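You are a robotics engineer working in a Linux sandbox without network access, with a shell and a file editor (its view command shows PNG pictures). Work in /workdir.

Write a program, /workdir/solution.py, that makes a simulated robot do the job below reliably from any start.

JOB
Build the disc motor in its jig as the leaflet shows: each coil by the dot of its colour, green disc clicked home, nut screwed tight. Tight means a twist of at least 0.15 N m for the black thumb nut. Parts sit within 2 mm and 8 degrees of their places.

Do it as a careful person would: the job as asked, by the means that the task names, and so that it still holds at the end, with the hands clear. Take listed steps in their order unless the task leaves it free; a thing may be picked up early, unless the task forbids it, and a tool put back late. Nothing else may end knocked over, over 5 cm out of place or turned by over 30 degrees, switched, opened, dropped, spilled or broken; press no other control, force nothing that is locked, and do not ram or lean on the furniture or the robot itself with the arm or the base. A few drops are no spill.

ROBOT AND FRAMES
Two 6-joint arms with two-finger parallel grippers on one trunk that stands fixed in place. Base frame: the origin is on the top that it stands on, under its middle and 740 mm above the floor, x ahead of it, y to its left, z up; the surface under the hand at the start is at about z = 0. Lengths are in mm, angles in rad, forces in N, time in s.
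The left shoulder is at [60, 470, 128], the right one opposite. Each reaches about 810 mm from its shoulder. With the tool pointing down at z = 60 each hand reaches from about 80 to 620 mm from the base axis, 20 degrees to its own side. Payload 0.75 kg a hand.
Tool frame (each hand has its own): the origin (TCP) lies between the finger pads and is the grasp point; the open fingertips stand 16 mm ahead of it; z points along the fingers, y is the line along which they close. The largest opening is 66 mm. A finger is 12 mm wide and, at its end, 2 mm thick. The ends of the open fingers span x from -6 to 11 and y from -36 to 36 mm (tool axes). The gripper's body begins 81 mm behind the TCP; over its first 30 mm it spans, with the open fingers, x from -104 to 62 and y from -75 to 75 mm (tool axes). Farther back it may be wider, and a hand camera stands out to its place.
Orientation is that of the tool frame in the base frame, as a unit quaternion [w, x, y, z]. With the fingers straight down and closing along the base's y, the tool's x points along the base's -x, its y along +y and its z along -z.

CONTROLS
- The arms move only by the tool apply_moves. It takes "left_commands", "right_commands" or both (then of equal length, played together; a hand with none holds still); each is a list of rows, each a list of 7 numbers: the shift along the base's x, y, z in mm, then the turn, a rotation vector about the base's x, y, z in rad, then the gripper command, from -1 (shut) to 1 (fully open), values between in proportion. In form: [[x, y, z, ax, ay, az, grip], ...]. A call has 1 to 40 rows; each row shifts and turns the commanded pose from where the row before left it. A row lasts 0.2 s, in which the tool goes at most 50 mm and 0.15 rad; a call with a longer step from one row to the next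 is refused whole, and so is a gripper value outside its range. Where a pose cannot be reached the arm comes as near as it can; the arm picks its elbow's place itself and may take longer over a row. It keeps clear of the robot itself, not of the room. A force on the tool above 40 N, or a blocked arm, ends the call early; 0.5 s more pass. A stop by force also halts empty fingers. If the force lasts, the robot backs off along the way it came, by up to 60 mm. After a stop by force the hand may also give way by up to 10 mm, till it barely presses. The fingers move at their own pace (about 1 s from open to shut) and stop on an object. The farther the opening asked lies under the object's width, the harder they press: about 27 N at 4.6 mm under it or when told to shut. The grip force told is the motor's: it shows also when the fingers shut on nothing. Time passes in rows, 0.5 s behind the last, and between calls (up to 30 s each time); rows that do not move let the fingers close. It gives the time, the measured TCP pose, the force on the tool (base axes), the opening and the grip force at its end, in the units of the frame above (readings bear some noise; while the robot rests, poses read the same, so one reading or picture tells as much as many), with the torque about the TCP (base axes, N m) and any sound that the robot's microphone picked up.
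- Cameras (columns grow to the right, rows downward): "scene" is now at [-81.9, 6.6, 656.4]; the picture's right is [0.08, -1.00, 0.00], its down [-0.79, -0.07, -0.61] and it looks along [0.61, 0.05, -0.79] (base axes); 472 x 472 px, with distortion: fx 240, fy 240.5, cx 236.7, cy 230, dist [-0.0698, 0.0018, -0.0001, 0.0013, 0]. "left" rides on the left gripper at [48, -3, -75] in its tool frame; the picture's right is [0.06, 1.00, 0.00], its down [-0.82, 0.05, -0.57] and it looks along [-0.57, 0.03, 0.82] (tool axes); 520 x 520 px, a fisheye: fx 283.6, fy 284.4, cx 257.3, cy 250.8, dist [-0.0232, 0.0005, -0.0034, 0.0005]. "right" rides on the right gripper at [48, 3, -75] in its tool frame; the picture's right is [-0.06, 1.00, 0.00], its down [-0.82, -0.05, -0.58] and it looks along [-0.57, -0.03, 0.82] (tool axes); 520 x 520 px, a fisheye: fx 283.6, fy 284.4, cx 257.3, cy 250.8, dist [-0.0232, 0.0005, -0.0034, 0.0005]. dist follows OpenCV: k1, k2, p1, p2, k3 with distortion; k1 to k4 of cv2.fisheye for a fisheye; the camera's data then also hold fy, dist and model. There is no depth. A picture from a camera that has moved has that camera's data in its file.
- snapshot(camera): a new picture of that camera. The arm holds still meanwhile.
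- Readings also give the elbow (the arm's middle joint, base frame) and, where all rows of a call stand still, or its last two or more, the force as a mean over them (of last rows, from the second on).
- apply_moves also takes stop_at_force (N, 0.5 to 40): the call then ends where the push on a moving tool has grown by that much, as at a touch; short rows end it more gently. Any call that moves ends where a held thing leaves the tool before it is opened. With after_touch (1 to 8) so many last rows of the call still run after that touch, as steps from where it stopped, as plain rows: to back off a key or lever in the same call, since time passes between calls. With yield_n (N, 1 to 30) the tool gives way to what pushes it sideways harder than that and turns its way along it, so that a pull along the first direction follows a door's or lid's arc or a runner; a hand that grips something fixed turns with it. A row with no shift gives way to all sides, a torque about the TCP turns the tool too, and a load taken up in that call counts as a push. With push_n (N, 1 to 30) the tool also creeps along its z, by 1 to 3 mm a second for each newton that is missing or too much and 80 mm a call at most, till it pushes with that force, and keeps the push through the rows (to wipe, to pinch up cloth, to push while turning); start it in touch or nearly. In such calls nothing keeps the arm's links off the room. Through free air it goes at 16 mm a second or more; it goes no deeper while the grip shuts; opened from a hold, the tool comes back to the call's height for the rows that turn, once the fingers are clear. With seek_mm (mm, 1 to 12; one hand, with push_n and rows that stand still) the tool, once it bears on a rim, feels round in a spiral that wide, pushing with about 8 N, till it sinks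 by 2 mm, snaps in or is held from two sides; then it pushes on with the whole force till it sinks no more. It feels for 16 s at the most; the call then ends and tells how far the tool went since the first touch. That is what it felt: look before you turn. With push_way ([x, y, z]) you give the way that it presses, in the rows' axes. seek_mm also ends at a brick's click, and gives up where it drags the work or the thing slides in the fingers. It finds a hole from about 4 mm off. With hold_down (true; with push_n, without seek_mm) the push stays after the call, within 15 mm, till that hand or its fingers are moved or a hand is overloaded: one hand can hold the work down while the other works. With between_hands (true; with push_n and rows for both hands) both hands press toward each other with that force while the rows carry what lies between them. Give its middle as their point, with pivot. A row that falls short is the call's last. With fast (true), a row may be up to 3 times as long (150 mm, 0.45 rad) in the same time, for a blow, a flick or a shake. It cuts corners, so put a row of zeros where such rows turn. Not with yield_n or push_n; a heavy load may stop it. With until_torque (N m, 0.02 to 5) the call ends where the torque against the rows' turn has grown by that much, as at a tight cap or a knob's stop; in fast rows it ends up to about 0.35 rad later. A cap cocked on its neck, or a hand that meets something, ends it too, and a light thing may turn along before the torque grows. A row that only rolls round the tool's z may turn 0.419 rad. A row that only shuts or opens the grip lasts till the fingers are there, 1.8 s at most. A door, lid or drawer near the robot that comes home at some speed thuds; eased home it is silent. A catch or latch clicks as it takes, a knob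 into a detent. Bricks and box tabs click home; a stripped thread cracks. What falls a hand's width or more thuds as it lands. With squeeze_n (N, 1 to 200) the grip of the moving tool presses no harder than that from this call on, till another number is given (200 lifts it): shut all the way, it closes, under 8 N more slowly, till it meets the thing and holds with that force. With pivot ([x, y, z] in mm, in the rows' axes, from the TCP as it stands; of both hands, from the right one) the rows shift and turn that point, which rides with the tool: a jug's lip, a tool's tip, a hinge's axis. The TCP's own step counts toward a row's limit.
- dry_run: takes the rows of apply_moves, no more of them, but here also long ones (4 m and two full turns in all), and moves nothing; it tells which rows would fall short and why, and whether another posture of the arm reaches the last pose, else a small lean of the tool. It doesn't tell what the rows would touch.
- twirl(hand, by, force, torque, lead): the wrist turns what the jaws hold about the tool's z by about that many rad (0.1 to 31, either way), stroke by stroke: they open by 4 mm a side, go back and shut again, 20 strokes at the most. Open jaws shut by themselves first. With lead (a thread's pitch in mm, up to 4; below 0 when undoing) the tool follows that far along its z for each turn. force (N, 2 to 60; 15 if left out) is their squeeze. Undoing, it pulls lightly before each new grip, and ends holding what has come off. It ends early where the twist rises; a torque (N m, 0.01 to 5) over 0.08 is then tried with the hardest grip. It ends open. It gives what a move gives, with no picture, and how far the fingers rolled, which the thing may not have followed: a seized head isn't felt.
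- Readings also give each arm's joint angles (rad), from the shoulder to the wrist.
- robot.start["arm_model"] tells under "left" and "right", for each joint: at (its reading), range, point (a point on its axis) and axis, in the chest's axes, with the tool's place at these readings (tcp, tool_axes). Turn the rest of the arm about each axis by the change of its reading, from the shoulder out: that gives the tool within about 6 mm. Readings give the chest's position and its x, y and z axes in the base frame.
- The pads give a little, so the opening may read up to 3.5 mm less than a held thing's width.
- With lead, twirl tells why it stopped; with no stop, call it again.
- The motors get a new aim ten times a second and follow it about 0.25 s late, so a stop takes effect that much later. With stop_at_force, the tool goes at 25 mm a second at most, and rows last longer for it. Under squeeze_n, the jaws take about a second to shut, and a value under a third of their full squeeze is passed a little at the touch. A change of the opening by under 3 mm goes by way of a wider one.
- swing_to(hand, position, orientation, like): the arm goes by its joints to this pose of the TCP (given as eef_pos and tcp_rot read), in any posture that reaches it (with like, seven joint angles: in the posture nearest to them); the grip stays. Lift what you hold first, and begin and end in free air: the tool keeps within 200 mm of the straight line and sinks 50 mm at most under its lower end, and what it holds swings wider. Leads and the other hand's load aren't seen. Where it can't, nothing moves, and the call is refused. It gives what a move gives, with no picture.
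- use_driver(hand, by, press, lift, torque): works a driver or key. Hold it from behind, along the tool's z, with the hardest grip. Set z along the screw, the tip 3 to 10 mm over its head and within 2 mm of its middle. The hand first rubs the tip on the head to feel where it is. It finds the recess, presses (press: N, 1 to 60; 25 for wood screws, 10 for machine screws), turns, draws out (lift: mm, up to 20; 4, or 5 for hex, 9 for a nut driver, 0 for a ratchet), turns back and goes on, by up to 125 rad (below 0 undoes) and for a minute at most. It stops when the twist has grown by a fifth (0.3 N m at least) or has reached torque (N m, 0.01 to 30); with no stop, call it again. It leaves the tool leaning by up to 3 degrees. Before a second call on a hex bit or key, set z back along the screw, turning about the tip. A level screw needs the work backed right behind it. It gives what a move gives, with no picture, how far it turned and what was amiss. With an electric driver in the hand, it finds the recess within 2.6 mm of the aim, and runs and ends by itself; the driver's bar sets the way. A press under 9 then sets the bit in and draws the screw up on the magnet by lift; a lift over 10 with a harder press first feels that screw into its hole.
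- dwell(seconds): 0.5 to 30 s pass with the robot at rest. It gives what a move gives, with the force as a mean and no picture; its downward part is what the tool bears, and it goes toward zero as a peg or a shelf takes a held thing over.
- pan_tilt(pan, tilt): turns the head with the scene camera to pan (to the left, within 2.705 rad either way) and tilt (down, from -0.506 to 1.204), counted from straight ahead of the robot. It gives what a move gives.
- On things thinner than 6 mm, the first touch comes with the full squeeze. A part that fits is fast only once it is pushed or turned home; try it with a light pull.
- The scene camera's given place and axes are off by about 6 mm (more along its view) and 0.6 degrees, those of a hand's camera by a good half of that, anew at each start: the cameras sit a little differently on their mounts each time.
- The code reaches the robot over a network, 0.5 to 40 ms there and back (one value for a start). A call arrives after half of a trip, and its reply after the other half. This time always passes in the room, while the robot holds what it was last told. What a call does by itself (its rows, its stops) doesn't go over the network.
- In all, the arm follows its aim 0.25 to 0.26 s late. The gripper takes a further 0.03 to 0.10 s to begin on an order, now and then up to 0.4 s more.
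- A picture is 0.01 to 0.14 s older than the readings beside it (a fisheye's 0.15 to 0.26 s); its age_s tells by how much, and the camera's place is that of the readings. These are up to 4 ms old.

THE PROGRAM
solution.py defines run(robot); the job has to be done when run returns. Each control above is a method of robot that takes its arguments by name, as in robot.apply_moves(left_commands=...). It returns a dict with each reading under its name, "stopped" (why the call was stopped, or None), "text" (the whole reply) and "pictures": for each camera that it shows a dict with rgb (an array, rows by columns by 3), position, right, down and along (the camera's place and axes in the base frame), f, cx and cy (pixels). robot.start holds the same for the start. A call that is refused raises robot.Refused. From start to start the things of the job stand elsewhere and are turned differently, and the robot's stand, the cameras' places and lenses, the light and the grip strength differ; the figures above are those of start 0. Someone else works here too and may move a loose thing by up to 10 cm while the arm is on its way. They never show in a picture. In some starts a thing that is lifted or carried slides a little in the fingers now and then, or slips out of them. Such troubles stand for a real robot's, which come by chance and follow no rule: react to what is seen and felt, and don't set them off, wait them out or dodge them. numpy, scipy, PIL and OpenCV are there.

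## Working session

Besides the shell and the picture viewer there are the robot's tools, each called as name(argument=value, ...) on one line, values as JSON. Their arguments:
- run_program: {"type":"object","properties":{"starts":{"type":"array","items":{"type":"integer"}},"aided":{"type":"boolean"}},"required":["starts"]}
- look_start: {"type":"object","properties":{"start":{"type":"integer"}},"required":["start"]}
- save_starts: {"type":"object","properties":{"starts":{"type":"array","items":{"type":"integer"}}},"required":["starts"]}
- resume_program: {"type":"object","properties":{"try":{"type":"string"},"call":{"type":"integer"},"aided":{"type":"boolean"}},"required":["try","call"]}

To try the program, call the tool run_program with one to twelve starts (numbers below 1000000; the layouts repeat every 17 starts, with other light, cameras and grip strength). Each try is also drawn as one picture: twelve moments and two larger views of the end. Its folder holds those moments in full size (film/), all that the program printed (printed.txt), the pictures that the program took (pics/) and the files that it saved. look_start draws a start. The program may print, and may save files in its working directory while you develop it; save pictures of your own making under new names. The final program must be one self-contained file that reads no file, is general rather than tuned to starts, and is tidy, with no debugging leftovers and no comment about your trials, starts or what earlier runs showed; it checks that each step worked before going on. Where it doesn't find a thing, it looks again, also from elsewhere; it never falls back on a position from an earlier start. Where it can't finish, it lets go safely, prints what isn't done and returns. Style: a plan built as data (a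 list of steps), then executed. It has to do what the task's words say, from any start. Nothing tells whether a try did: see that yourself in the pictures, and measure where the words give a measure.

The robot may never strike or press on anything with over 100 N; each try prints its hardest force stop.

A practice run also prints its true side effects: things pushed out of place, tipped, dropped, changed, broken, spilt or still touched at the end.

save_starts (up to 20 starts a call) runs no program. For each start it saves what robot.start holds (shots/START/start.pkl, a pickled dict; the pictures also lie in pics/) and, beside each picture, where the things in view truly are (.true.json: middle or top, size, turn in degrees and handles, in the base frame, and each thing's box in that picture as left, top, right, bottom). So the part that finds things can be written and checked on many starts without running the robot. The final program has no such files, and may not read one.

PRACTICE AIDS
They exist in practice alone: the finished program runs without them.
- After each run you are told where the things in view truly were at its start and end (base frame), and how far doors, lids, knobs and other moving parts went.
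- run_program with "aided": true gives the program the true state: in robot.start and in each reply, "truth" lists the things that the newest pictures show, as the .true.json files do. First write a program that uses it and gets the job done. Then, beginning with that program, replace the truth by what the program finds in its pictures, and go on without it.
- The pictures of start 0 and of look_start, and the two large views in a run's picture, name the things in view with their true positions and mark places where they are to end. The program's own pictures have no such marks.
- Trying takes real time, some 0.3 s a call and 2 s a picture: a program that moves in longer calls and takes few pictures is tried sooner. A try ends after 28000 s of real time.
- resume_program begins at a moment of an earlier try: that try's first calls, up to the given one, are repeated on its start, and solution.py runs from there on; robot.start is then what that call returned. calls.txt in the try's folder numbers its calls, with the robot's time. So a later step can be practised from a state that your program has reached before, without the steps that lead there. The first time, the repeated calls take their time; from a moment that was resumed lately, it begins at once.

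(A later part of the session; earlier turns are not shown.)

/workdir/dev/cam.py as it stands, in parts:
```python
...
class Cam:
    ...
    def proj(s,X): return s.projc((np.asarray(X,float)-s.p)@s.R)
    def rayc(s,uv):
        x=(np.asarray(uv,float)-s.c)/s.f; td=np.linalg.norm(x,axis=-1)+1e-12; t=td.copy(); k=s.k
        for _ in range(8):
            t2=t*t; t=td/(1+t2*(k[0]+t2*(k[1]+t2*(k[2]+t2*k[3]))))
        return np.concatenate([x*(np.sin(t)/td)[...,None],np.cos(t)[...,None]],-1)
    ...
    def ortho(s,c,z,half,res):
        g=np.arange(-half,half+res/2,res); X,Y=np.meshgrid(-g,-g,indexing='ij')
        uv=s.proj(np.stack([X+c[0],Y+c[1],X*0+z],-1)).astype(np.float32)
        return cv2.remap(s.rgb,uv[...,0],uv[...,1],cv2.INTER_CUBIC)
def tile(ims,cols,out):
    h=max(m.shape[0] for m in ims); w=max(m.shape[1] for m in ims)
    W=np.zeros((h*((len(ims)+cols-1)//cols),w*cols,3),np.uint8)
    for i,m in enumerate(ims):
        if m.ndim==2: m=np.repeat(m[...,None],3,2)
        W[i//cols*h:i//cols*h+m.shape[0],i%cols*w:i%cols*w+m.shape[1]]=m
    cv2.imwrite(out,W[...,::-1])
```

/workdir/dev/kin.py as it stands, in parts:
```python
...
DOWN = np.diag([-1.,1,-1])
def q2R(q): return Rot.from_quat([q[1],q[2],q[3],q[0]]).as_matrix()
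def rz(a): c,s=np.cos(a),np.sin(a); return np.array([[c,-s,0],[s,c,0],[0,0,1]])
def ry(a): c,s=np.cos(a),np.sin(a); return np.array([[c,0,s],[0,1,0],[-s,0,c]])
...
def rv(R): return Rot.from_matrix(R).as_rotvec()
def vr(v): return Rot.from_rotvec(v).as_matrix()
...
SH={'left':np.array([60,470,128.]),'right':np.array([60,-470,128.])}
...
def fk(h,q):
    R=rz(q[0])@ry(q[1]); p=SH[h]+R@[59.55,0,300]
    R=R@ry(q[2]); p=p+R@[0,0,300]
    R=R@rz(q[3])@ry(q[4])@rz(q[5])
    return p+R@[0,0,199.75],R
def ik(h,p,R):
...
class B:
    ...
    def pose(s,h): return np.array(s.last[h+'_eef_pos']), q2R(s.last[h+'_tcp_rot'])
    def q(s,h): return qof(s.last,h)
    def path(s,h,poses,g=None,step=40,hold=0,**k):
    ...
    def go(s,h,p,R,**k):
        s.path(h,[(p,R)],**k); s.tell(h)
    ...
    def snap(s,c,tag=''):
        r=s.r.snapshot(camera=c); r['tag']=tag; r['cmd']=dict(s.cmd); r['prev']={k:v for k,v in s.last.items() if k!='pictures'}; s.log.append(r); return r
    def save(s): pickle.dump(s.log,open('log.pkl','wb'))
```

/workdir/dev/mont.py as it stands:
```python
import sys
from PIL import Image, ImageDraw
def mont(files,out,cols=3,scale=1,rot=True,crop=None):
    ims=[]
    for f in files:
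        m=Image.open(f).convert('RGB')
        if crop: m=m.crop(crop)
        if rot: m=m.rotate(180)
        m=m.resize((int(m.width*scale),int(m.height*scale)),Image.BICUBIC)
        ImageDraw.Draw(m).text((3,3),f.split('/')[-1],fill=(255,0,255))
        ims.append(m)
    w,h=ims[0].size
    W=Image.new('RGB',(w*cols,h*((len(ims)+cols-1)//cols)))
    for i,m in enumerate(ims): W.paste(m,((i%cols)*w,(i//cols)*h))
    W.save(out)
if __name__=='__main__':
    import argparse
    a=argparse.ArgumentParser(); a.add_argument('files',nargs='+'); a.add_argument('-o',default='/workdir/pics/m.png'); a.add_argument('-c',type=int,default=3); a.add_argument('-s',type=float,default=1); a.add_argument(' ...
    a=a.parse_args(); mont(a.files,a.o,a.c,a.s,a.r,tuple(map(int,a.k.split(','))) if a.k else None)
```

```bash
cd /workdir/dev; cat > a3.py <<'EOF'
from cam import *
from scipy.optimize import least_squares
L=pickle.load(open('../runs/005_start0/log.pkl','rb')); res=pickle.load(open('pnp0.pkl','rb'))
def chain(h,q):
    R=np.eye(3); p=SH[h].copy(); A=[];P=[]
    for j,(ax,off) in enumerate([(2,0),(1,[59.55,0,300]),(1,[0,0,300]),(2,0),(1,0),(2,[0,0,199.75])]):
        A.append(R[:,ax]);P.append(p); R=R@(rz if ax==2 else ry)(q[j]); p=p+R@(np.zeros(3)+off)
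    return np.array(A),np.array(P),p,R
def grav(h,q):
    A,P,p,R=chain(h,q); g=np.array([0,0,-9.81e-3])
    ms=[(1,0.8,P[1]+.7*(P[2]-P[1])),(2,0.74,P[2]+.62*(P[3]-P[2])),(5,0.8,P[4]+R@[-10,0,90])]
    return np.array([sum(A[j]@np.cross(c-P[j],m*g) for k,m,c in ms if k>=j) for j in range(6)])
for h in ('left','right'):
    dat=[]
    for i,hh,c,F,p0,R0 in res:
        if hh!=h: continue
        pv=L[i]['prev']; tcp=np.array(pv[h+'_eef_pos']); Rt=q2R(pv[h+'_tcp_rot'])
        dat.append((tcp,Rt,p0,R0,c))
    # given camera = tcp + Rt m + w
    A=np.vstack([np.hstack([d[1],np.eye(3)]) for d in dat]); y=np.concatenate([d[2]-d[0] for d in dat]); s=np.linalg.lstsq(A,y,rcond=None)[0]; print('given mount',s,np.std(A@s-y))
    Rm=Rot.from_matrix([d[1].T@d[3] for d in dat]).mean().as_matrix(); m=s[:3]
    for mode in range(4):
        rows=[];ys=[]
        for tcp,Rt,p0,R0,c in dat:
            Rt=R0@Rm.T; q=ik(h,tcp,Rt); A,P,_,_=chain(h,q); t=grav(h,q)
            J=np.vstack([np.cross(A,tcp-P).T,A.T*200])
            Mo=np.block([[Rt,np.zeros((3,3))],[np.zeros((3,3)),Rt*200]])
            X=[J*0.03,Mo*[3,3,3,.01,.01,.01],np.eye(6)[:,:3]*1]
            if mode in(1,3): X.append(J*t*[0,.002,.004,.03,.03,.05])
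            if mode in(2,3): X.append(J*np.tanh(t/0.03)*0.01)
            rows.append(np.hstack(X)); ys.append(np.r_[c.p-c.R@Rm.T@m-tcp,rv(c.R@R0.T)*200])
        X=np.vstack(rows);y=np.concatenate(ys); w=np.linalg.solve(X.T@X+0.3**2*np.eye(X.shape[1]),X.T@y)
        r=(y-X@w).reshape(-1,6); print(h,mode,r.std(0),'\n   ',w)
    print(r)
ims=[c.ortho([359,25],23,80,0.2) for i,h,c,*_ in res]
tile([np.median(ims,0).astype(np.uint8)],1,'../pics/m1.png')
EOF
python3 a3.py
```

```text
given mount [ 47.93  -2.89 -74.78  -0.17   1.12  -0.94] 0.14466597206247978
left 0 [0.39 0.41 0.42 0.29 0.36 0.17] 
    [ 0.07 -0.14  0.17 -0.56  0.5   1.07  0.17  0.46  0.31  0.1  -0.55  0.36  5.51  1.64 -1.39]
left 1 [0.4  0.39 0.42 0.27 0.33 0.18] 
    [ 0.07 -0.1  -0.18 -0.56  0.48  1.08  0.18  0.47  0.33  0.09 -0.58  0.36  5.47  1.57 -1.04  0.   -0.06  0.76  0.1  -0.03 -0.46]
left 2 [0.41 0.39 0.42 0.27 0.34 0.18] 
    [ 0.07 -0.13  0.18 -0.56  0.49  1.07  0.16  0.46  0.39  0.1  -0.57  0.36  5.55  1.56 -1.07  0.   -0.04  0.06  0.08  0.02 -0.12]
left 3 [0.4  0.38 0.42 0.26 0.33 0.19] 
    [ 0.08 -0.09 -0.16 -0.56  0.48  1.08  0.18  0.47  0.33  0.09 -0.58  0.36  5.46  1.58 -0.99  0.   -0.06  0.77 -0.02 -0.04 -0.03  0.   -0.03 -0.05  0.08  0.01 -0.14]
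[[ 0.09  0.07  0.32  0.16  0.04  0.04]
 [ 0.27 -0.04  0.26  0.04  0.03 -0.03]
 [ 0.04 -0.08  0.09 -0.   -0.12  0.06]
 [ 0.18 -0.31 -0.19  0.47  0.73 -0.12]
 [-0.09  0.37 -0.05 -0.42  0.31 -0.35]
 [ 0.22 -0.21  1.12 -0.04  0.58  0.24]
 [-0.45  0.07 -0.44 -0.36 -0.13  0.08]
 [ 0.52 -0.1  -0.3  -0.12  0.8   0.23]
 [ 0.13 -0.    0.04 -0.53 -0.18 -0.17]
 [-0.26  0.1  -0.33 -0.   -0.11  0.03]
 [ 0.4   1.12 -0.72 -0.41 -0.1   0.14]
 [-0.87 -0.57  0.05 -0.17  0.09 -0.32]
 [-0.38 -0.37 -0.16  0.01  0.07 -0.  ]
 [ 0.71  0.1   0.21  0.16  0.5  -0.35]]
given mount [ 47.94   2.95 -74.47   0.58  -0.45   0.22] 0.15522728474391623
right 0 [0.5  0.55 0.87 0.26 0.44 0.33] 
    [ 0.1   0.34 -0.22 -0.59  0.7  -1.18 -0.05  0.42 -0.95  0.93  0.27 -0.39  2.85  0.25 -1.71]
right 1 [0.46 0.4  0.71 0.38 0.35 0.26] 
    [ 0.1   0.59  0.52 -0.61  0.66 -1.18 -0.04  0.41 -1.16  0.86  0.29 -0.39  2.39 -0.37 -1.75  0.   -0.26 -1.72 -0.34  0.46  1.35]
right 2 [0.42 0.46 0.86 0.27 0.32 0.23] 
    [ 0.1   0.35 -0.28 -0.59  0.64 -1.18  0.01  0.41 -1.21  0.91  0.36 -0.39  2.65 -0.   -2.62  0.    0.12 -0.09 -0.24  0.29  0.43]
right 3 [0.43 0.39 0.72 0.38 0.34 0.24] 
    [ 0.1   0.52  0.39 -0.6   0.7  -1.18 -0.03  0.4  -1.17  0.87  0.31 -0.39  2.36 -0.35 -1.99  0.   -0.24 -1.6  -0.19  0.49  0.09  0.    0.17  0.13 -0.12 -0.07  0.37]
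[[-0.79  0.46 -0.08 -0.11 -0.25  0.05]
 [ 0.32 -0.03  0.42 -0.31  0.2   0.02]
 [ 0.51 -0.05 -0.04  0.04  0.2  -0.02]
 [-0.03  0.3  -0.26 -0.58 -0.35  0.18]
 [ 0.18  0.5   1.23 -0.56  0.05 -0.08]
 [ 0.05 -0.75 -0.64  0.63 -0.37 -0.23]
 [ 0.4   0.19  0.91 -0.16 -0.37 -0.05]
 [ 0.24 -0.3  -0.62 -0.35  0.29 -0.4 ]
 [-0.67 -0.35 -1.11  0.38 -0.8   0.53]]
```

View /workdir/pics/m1.png

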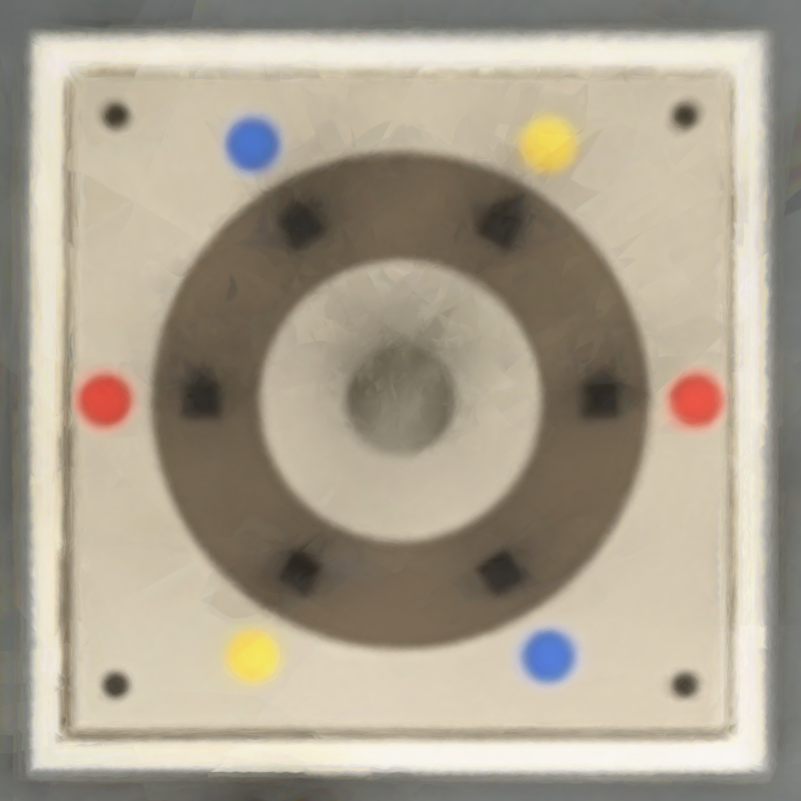

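```bash
cd /workdir/dev; cat > a4.py <<'EOF'
from cam import *
from scipy.ndimage import map_coordinates
from scipy.optimize import minimize
res=pickle.load(open('pnp0.pkl','rb')); S=np.array([359,25,0.])
cams=[c for i,h,c,*_ in res]
for c in cams:
    I=cv2.GaussianBlur(np.log(c.rgb.astype(np.float32)+10),(0,0),0.6)
    c.gx=cv2.Sobel(I,-1,1,0)/8; c.gy=cv2.Sobel(I,-1,0,1)/8
def sc(c,P,T):
    uv=c.proj(P); t=c.proj(P+T*.01)-uv; t/=np.linalg.norm(t,axis=-1,keepdims=True)
    g=sum((map_coordinates(c.gx[...,k],[uv[...,1],uv[...,0]],order=1)*t[...,1]-map_coordinates(c.gy[...,k],[uv[...,1],uv[...,0]],order=1)*t[...,0])**2 for k in range(3))
    return np.sqrt(g)
# r-z map of circles about the shaft
a=np.linspace(0,2*np.pi,48,endpoint=False); rr=np.arange(1,14,0.2); zz=np.arange(105,20,-0.2)
Z,Rr,A=np.meshgrid(zz,rr,a,indexing='ij')
P=np.stack([Rr*np.cos(A),Rr*np.sin(A),Z],-1)+S; T=np.stack([-np.sin(A),np.cos(A),A*0],-1)
M=sum(np.sqrt(sc(c,P,T)).mean(-1) for c in cams[:13])
from scipy.ndimage import maximum_filter
for i,j in sorted(zip(*np.nonzero(M==maximum_filter(M,9))),key=lambda x:-M[x])[:12]: print('z',round(zz[i],1),'r',round(rr[j],1),round(M[i,j],2))
ims=[]
for c in cams[11:13]:
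    for C in (S,S+[-34.64,20,0]):
        d=C-c.p; d[2]=0; d/=np.linalg.norm(d); u=np.array([d[1],-d[0],0])
        Z,U=np.meshgrid(np.arange(105,15,-0.125),np.arange(-15,15,.125),indexing='ij')
        uv=c.proj(C+U[...,None]*u+Z[...,None]*[0,0,1]).astype(np.float32); m=cv2.remap(c.rgb,uv[...,0],uv[...,1],cv2.INTER_CUBIC)
        for z in range(20,105,5): m[int((105-z)*8),::8]=(255,0,0); cv2.putText(m,str(z),(0,int((105-z)*8)),0,0.4,(255,0,0))
        m[::8,120]=(0,0,255);m[::8,80]=(0,0,255);m[::8,160]=(0,0,255)
        ims.append(m)
tile(ims,4,'../pics/m1.png')
# posts: squares of half width w at height z
ww=np.arange(1,5,0.1); zz=np.arange(45,21,-0.2); s=np.linspace(-.8,.8,5); M=0
Z,W,Ss=np.meshgrid(zz,ww,s,indexing='ij')
for k in range(6):
    for e in range(4):
        R=rz((-90+60*k)*D); Q=R@rz(e*90*D)
        P=np.stack([W,W*Ss,Z],-1)@Q.T+S+R@[40,0,0]
        M=M+sum(np.sqrt(sc(c,P,Q[:,1]+P*0)).mean(-1) for c in cams)
for i,j in sorted(zip(*np.nonzero(M==maximum_filter(M,7))),key=lambda x:-M[x])[:6]: print('post z',round(zz[i],1),'w',round(ww[j],1),round(M[i,j],2))
EOF
python3 a4.py
```

```text
z 52.6 r 5.0 5.67
z 87.4 r 5.0 5.06
z 48.2 r 3.4 4.85
z 48.4 r 1.6 4.85
z 45.6 r 1.0 4.82
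z 50.4 r 8.0 4.63
z 86.4 r 1.0 4.61
z 98.6 r 2.0 4.49
z 23.0 r 11.0 4.31
z 42.4 r 2.8 4.24
z 41.6 r 11.2 4.1
z 89.6 r 1.0 4.07
post z 23.8 w 3.7 234.86
post z 38.8 w 3.6 230.83
post z 40.8 w 2.2 218.09
```

View /workdir/pics/m1.png

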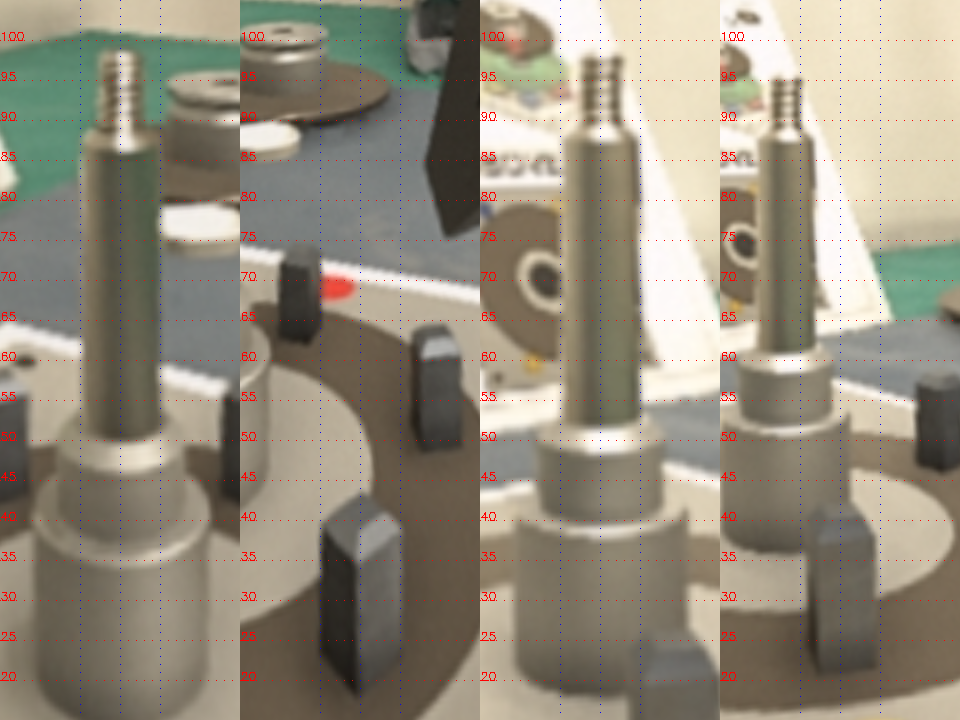

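```bash
cd /workdir; cat dev/kin.py > solution.py; cat >> solution.py <<'EOF'
def run(robot):
    b=B(robot)
    b.go('left',[450,350,300],ry(-70*D)@DOWN)
    for g in (1,0.4,-0.2,-1):
        b.path('left',[b.cmd['left']],g=g,hold=3); print(b.last['left_opening'],b.last['left_grasp_force']); b.snap('left','finger')
    b.go('left',[450,100,200],ry(-30*D)@DOWN,g=1)
    for p in ([585,105,168],[565,105,115],[550,25,75],[585,25,150]):
        b.go('left',p,ry(-22*D)@DOWN,hold=2); b.snap('left','leaf')
    b.go('left',[450,100,200],ry(-30*D)@DOWN)
    b.go('left',[250,40,200],DOWN)
    b.go('right',[250,-170,320],rz(80*D)@ry(-45*D)@DOWN,hold=2); b.snap('right','side')
    b.go('left',[250,40,200],rz(-100*D)@DOWN,hold=2); b.snap('right','side')
    print(robot.dry_run(left_commands=[[0,-300,0,0,0,0,1]]))
    print(robot.pan_tilt(pan=0,tilt=1.0)['text'][:50])
    b.save()
EOF
```

```text
(no output)
```

run_program(starts=[0], aided=true)

```text
start 0: the program ran to its end; ended at 28 s after 26 calls; force stops 0; side effects: none; picture: runs/006_start0/film.png
truly, at the start (base frame, mm): red motor coil middle [470.0, 120.0, 25.0], turned 106.0 degrees; yellow motor coil middle [316.0, 190.0, 25.0], turned -45.0 degrees; blue motor coil middle [359.0, 145.0, 25.0], turned -90.0 degrees; red motor coil middle [359.0, 205.0, 25.0], turned -90.0 degrees; yellow motor coil middle [261.0, 52.0, 25.0], turned -68.0 degrees; blue motor coil middle [403.0, 206.0, 25.0], turned -55.0 degrees; steel thrust bearing middle [248.0, 160.0, 20.0], turned -72.0 degrees; motor rotor middle [452.0, -204.0, 32.0], turned -172.0 degrees; brass collar middle [508.0, 195.0, 11.0], turned 18.0 degrees; green contact disc middle [251.0, -198.0, 22.0], turned -105.0 degrees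; black thumb nut middle [452.0, 278.0, 22.0], turned -38.0 degrees; grey work shirt middle [338.0, -421.0, 46.0], its own corners (two of the hem, then the upper outer ends) [[433.0, -463.0, 2.0], [404.0, -445.0, 2.0], [435.0, -382.0, 31.0], [433.0, -394.0, 4.0]], the middle of its top edge [280.0, -399.0, 80.0], 12% lying open; blue work shirt middle [326.0, 488.0, 44.0], its own corners (two of the hem, then the upper outer ends) [[233.0, 480.0, 3.0], [336.0, 505.0, 2.0], [245.0, 364.0, 12.0], [258.0, 547.0, 1.0]], the middle of its top edge [434.0, 456.0, 5.0], 12% lying open; motor stator middle [359.0, 25.0, 58.0], turned -90.0 degrees; motor board middle [359.0, 25.0, 12.0], turned -90.0 degrees; motor leaflet middle [629.0, 25.0, 133.0], turned -90.0 degrees
truly, at the end (base frame, mm): red motor coil middle [470.0, 120.0, 25.0], turned 106.0 degrees; yellow motor coil middle [316.0, 190.0, 25.0], turned -45.0 degrees; blue motor coil middle [359.0, 145.0, 25.0], turned -90.0 degrees; red motor coil middle [359.0, 205.0, 25.0], turned -90.0 degrees; yellow motor coil middle [261.0, 52.0, 25.0], turned -68.0 degrees; blue motor coil middle [403.0, 206.0, 25.0], turned -55.0 degrees; steel thrust bearing middle [248.0, 160.0, 20.0], turned -72.0 degrees; motor rotor middle [452.0, -204.0, 32.0], turned -172.0 degrees; brass collar middle [508.0, 195.0, 11.0], turned 18.0 degrees; green contact disc middle [251.0, -198.0, 22.0], turned -105.0 degrees; black thumb nut middle [452.0, 278.0, 22.0], turned -38.0 degrees; motor stator middle [359.0, 25.0, 58.0], turned -90.0 degrees; motor board middle [359.0, 25.0, 12.0], turned -90.0 degrees; grey work shirt middle [338.0, -421.0, 46.0], its own corners (two of the hem, then the upper outer ends) [[433.0, -463.0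, 2.0], [404.0, -445.0, 2.0], [435.0, -382.0, 31.0], [433.0, -394.0, 4.0]], the middle of its top edge [280.0, -399.0, 80.0], 12% lying open; motor leaflet middle [629.0, 25.0, 133.0], turned -90.0 degrees
tretched; short by 171.0 mm and 0.0 rad; no clear posture reaches the last pose from here)', 'truth': [{'name': 'red motor coil', 'centre': [470.0, 120.0, 25.0], 'size': [26.0, 24.0, 19.0], 'yaw': 106.0, 'tilt': 0, 'foot_top_z': [15.0, 34.0]}, {'name': 'yellow motor coil', 'centre': [316.0, 190.0, 25.0], 'size': [26.0, 24.0, 19.0], 'yaw': -45.0, 'tilt': 0, 'foot_top_z': [15.0, 34.0]}, {'name': 'blue motor coil', 'centre': [359.0, 145.0, 25.0], 'size': [26.0, 24.0, 19.0], 'yaw': -90.0, 'tilt': 0, 'foot_top_z': [15.0, 34.0]}, {'name': 'red motor coil', 'centre': [359.0, 205.0, 25.0], 'size': [26.0, 24.0, 19.0], 'yaw': -90.0, 'tilt': 0, 'foot_top_z': [15.0, 34.0]}, {'name': 'yellow motor coil', 'centre': [261.0, 52.0, 25.0], 'size': [26.0, 24.0, 19.0], 'yaw': -68.0, 'tilt': 0, 'foot_top_z': [15.0, 34.0]}, {'name': 'blue motor coil', 'centre': [403.0, 206.0, 25.0], 'size': [26.0, 24.0, 19.0], 'yaw': -55.0, 'tilt': 0, 'foot_top_z': [15.0, 34.0]}, {'name': 'steel thrust bearing', 'centre': [248.0, 160.0, 20.0], 'size': [26.0, 26.0, 9.0], 'yaw': -72.0, 'tilt': 0, 'foot_top_z': [15.0, 24.0]}, {'name': 'motor rotor', 'centre': [452.0, -204.0, 32.0], 'size': [106.0, 106.0, 34.0], 'yaw': -172.0, 'tilt': 0, 'foot_top_z': [15.0, 49.0]}, {'name': 'brass collar', 'centre': [508.0, 195.0, 11.0], 'size': [22.0, 22.0, 9.0], 'yaw': 18.0, 'tilt': 53, 'foot_top_z': [-2.0, 25.0]}, {'name': 'green contact disc', 'centre': [251.0, -198.0, 22.0], 'size': [106.0, 106.0, 13.0], 'yaw': -105.0, 'tilt': 0, 'foot_top_z': [15.0, 28.0]}, {'name': 'black thumb nut', 'centre': [452.0, 278.0, 22.0], 'size':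 [28.0, 28.0, 14.0], 'yaw': -38.0, 'tilt': 0, 'foot_top_z': [15.0, 29.0]}, {'name': 'motor stator', 'centre': [359.0, 25.0, 58.0], 'size': [132.0, 132.0, 86.0], 'yaw': -90.0, 'tilt': 0, 'foot_top_z': [15.0, 101.0]}, {'name': 'motor board', 'centre': [359.0, 25.0, 12.0], 'size': [550.0, 280.0, 23.0], 'yaw': -90.0, 'tilt': 0, 'foot_top_z': [0.0, 23.0]}, {'name': 'grey work shirt', 'centre': [338.0, -421.0, 46.0], 'corners': [[251.0, -507.0, 70.0], [432.0, -522.0, 14.0], [418.0, -327.0, 5.0], [292.0, -304.0, 9.0]], 'top_z': 141.0, 'own_corners': [[433.0, -463.0, 2.0], [404.0, -445.0, 2.0], [435.0, -382.0, 31.0], [433.0, -394.0, 4.0]], 'lies_open': 0.12, 'neck': [280.0, -399.0, 80.0]}, {'name': 'motor leaflet', 'centre': [629.0, 25.0, 133.0], 'size': [420.0, 193.0, 265.0], 'yaw': -90.0, 'tilt': 0, 'foot_top_z': [0.0, 265.0]}], 'pictures': {}}
time: 28.2
left_eef_pos: [193.0, 43.4, 129.0]
left
```

```bash
cd /workdir; cut -c1-200 runs/006_start0/printed.txt | head -20; P=runs/006_start0/pics; F=($(ls $P/*.png | grep -v /000)); echo ${F[@]##*/}; python3 dev/mont.py -r -c 3 -s 1 ${F[1]} ${F[2]} ${F[3]} ${F[8]} ${F[9]} -o pics/m1.png;  python3 dev/mont.py -r -c 4 -s 2 -k 160,100,360,400 ${F[@]:4:4} -o pics/m2.png
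```

```text
 l [450. 350. 300.] err [-0.9 -2.1  0.8] dq [ -1  -4  -2 -20  -8  19]  [1.5, -1.2, 1.8]
66.1 0.0
46.1 0.1
26.1 0.1
0.0 21.4
 l [450. 100. 200.] err [-3.4  4.2 -6.7] dq [  0 -16  45   5 -22  -9]  [-2.9, 3.6, -1.2]
 l [585. 105. 168.] err [-21.4  -1.8  -6.8] dq None  [-4.0, 2.3, -1.6]
 l [565. 105. 115.] err [-19.2   3.  -15.3] dq [ -22  -88  214   27 -106  -48]  [7.7, -5.9, -1.0]
 l [550.  25.  75.] err [-22.3   2.9  -5.2] dq None  [-4.2, 4.9, 0.5]
 l [585.  25. 150.] err [-56.9   2.7 -77.1] dq None  [-2.9, 3.1, -0.5]
 l [450. 100. 200.] err [-54.6   0.2 -76.9] dq [-105  -58  354  110 -211 -246]  [3.9, -4.2, 0.4]
 l [250.  40. 200.] err [-54.    6.9 -71.4] dq [-121  -71  349   35 -275 -123]  [-2.3, 4.2, -0.6]
 r [ 250. -170.  320.] err [ 1.8 -3.7 -5. ] dq [-19  -2  15  16   4 -10]  [-2.1, -1.9, -2.6]
 l [250.  40. 200.] err [-57.1   3.5 -71. ] dq [-103  -66  339  -24 -275  -95]  [-1.2, 3.3, -0.7]
{'stopped': None, 'text': 'left hand would fall short: row 1 (row 1: the arm is stretched; short by 171.0 mm and 0.0 rad; no clear posture reaches the last pose from here)', 'left hand would fall shor
time: 28.2
left_eef_pos: [193.0, 43.4, 129.0]
left
003_left.png 006_left.png 008_left.png 010_left.png 014_left.png 016_left.png 018_left.png 021_left.png 026_right.png 028_right.png
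```

View /workdir/pics/m1.png

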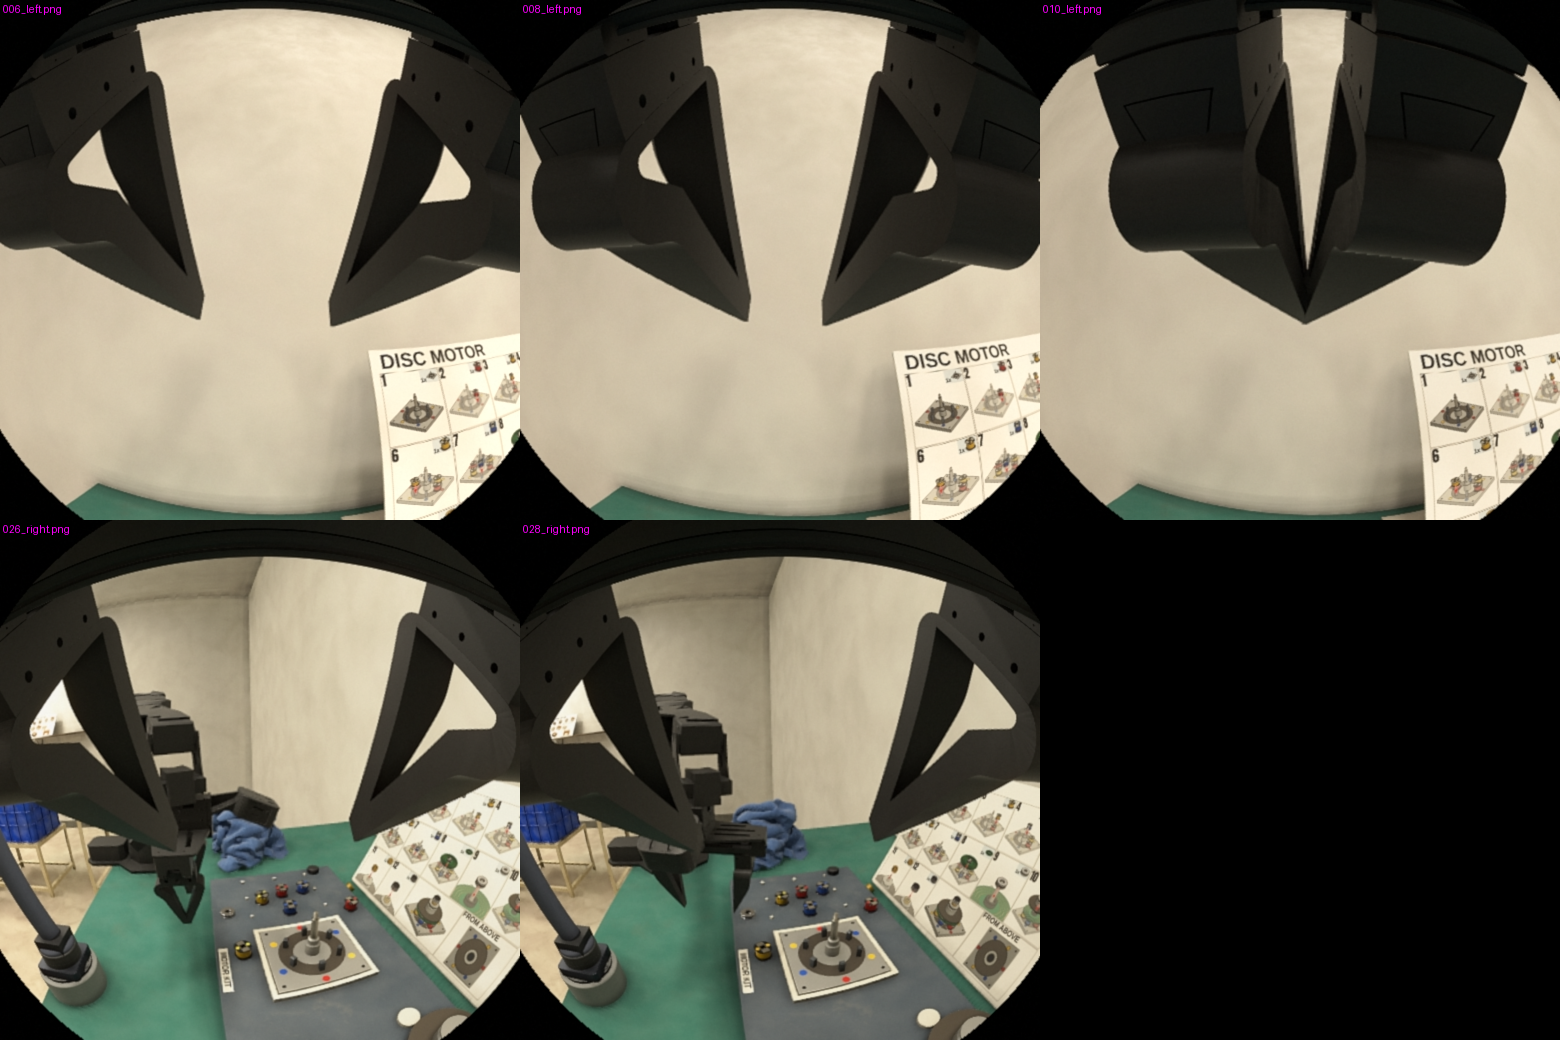

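View /workdir/pics/m2.png

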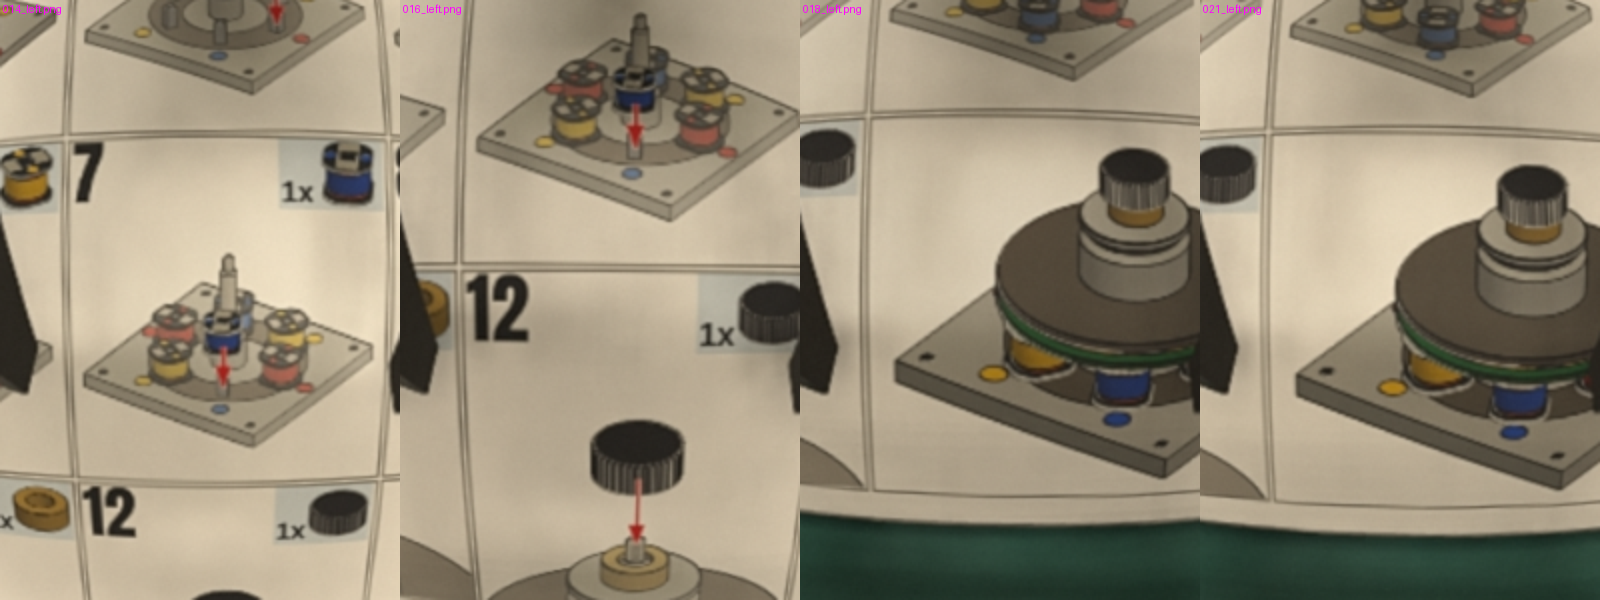

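```bash
cd /workdir/dev; cat > a5.py <<'EOF'
from cam import *
L=pickle.load(open('../runs/006_start0/log.pkl','rb'))[:4]
cs=[]
for r in L:
    c=Cam(r['pictures']['left']); c.R=vr(np.array([-28.07,-26.43,83.62])*D); c.p=np.array([48,-3,-75.]); cs.append(c)
ops=[66,46.2,26.3,0]
def tri(obs):
    A=0;b=0;rays=[]
    for i,side,uv in obs:
        d=cs[i].rayc([519-uv[0],519-uv[1]])@cs[i].R.T; o=cs[i].p-[0,side*ops[i]/2,0]
        M=np.eye(3)-np.outer(d,d); A=A+M; b=b+M@o; rays.append((M,o))
    X=np.linalg.solve(A,b); return X,[round(float(np.linalg.norm(M@(X-o))),2) for M,o in rays]
print('A',tri([(0,1,(179,293)),(1,1,(204,296)),(2,1,(231,298))]),tri([(0,-1,(355,302)),(1,-1,(329,302)),(2,-1,(302,301))]))
print('B',tri([(0,1,(174,316)),(1,1,(200,319)),(2,1,(227,321))]),tri([(0,-1,(358,326)),(1,-1,(331,326)),(2,-1,(304,325))]))
print('hole',tri([(0,1,(69,97)),(1,1,(106,86)),(2,1,(152,76))]),tri([(0,1,(35,126)),(1,1,(73,113)),(2,1,(122,100))]))
print('top',tri([(0,1,(131,89)),(1,1,(162,81)),(2,1,(197,75))]))
print('back',tri([(1,1,(55,247)),(2,1,(92,247)),(3,1,(146,251))]))
print('side',tri([(0,1,(8,200)),(1,1,(49,185)),(2,1,(98,170)),(3,1,(204,160))]))
ims=[]
for i in range(3):
  for side in(1,-1):
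    Z,X=np.meshgrid(np.arange(-60,25,.2),np.arange(-25,25,.2),indexing='ij')
    uv=cs[i].proj(np.stack([X,X*0+side*ops[i]/2,Z],-1)).astype(np.float32)
    m=cv2.remap((255*(cs[i].rgb/255)**.5).astype(np.uint8),uv[...,0],uv[...,1],cv2.INTER_CUBIC); m[::50,::5]=(255,0,0); m[::5,25::50]=(255,0,0); ims.append(m)
tile(ims,6,'../pics/m1.png')
ims=[]
for s in range(1,17,2):
    d=pickle.load(open(f'../shots/{s}/start.pkl','rb'))
    ims.append(cv2.resize(d['pictures']['left']['rgb'][::-1,::-1][170:,100:],None,fx=0.95,fy=.95,interpolation=cv2.INTER_AREA))
tile(ims,4,'../pics/m2.png')
EOF
python3 a5.py
```

```text
A (array([-0.99, -2.09, 14.13]), [0.33, 0.14, 0.21]) (array([-0.83, -1.32, 13.56]), [0.2, 0.1, 0.1])
B (array([ 7.48, -1.48, 16.08]), [0.14, 0.11, 0.06]) (array([ 7.77, -2.13, 15.53]), [0.1, 0.18, 0.08])
hole (array([ -0.4,   6.1, -62.9]), [0.03, 0.03, 0.03]) (array([ 11.16,   6.27, -62.76]), [0.11, 0.07, 0.14])
top (array([-25.75,   5.08, -54.5 ]), [0.71, 0.09, 0.63])
back (array([ 19.58,  18.96, -38.41]), [0.27, 0.49, 0.31])
side (array([ 24.3 ,   4.26, -58.37]), [1.4, 0.57, 0.75, 0.97])
```

View /workdir/pics/m1.png

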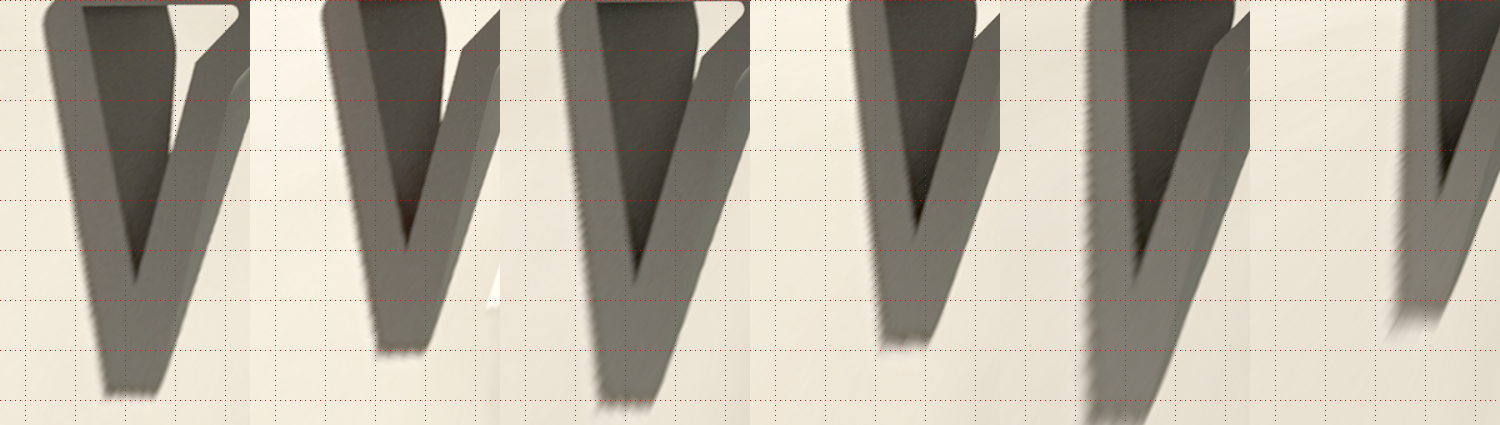

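View /workdir/pics/m2.png

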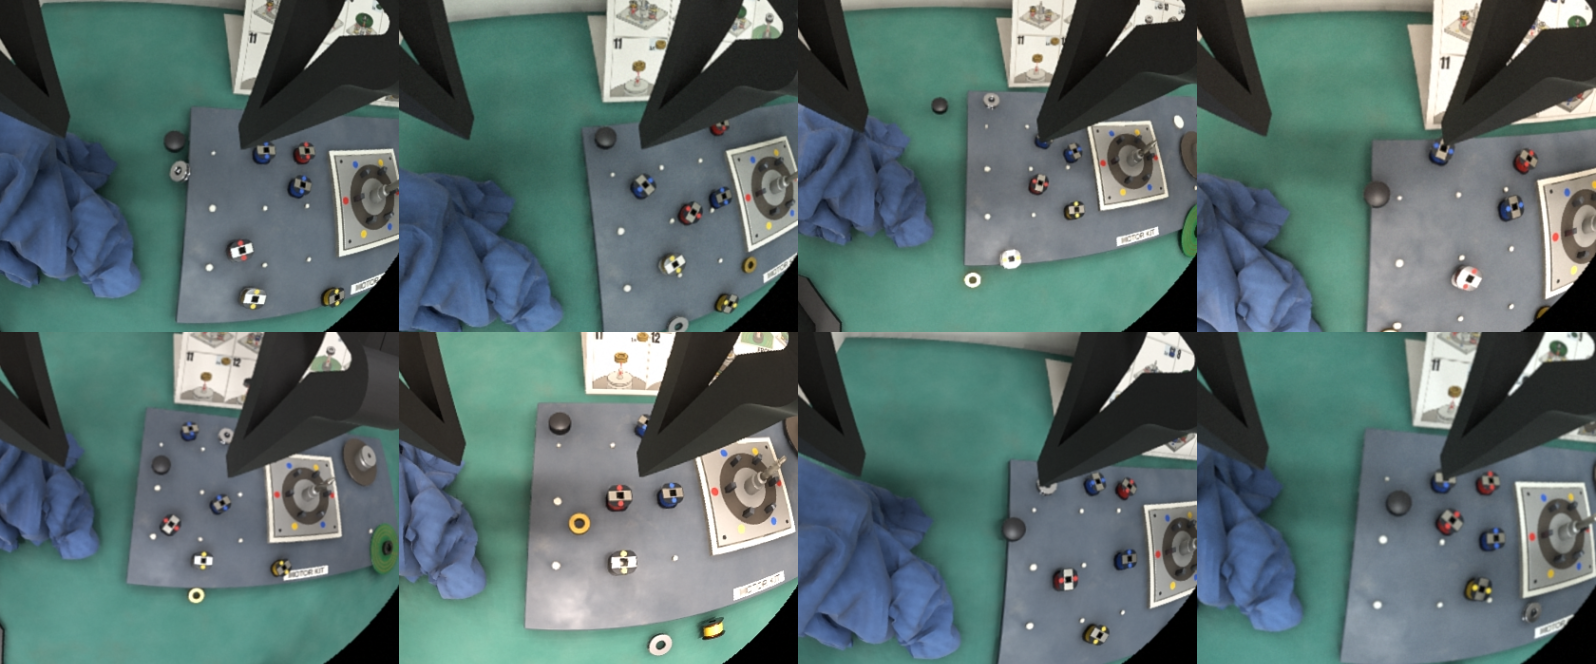

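```bash
cd /workdir; cat dev/kin.py > solution.py; cat >> solution.py <<'EOF'
def run(robot):
    b=B(robot); out=[]; rng=np.random.default_rng(0)
    for h,P,yaw in (('right',[359,-75,150],53),('left',[330,250,90],-40)):
        b.go(h,P,rz(yaw*D)@DOWN)
        p0,R0=b.cmd[h]; q0=ik(h,p0,R0)
        for back,n in ((np.array([25,-45,-35,25,35,25])/1000,3),(np.array([20,-35,-25,20,25,20])/1000,1)):
            E=[]
            for k in range(10):
                p=p0+rng.uniform(-2,2,3); q=ik(h,p,R0)
                b.path(h,[fk(h,q+back*s) for s in [1]+list(np.linspace(1,0,n+1))])
                E.append(np.r_[b.pose(h)[0]-p,rv(b.pose(h)[1]@R0.T)/D]); out.append((h,'rep',q,{k:v for k,v in b.last.items() if k.startswith(h)}))
            print(h,n,np.mean(E,0),np.std(E,0))
        q=q0.copy()
        for k in range(120):
            q=q0+0.85*(q-q0)+rng.normal(0,1,6)*rng.choice([.003,.008,.018],6)
            b.path(h,[fk(h,q)]); out.append((h,'rand',q,{k:v for k,v in b.last.items() if k.startswith(h)}))
        b.go(h,[330,SH[h][1]*.8,250],DOWN)
    pickle.dump(out,open('out.pkl','wb'))
EOF
```

```text
(no output)
```

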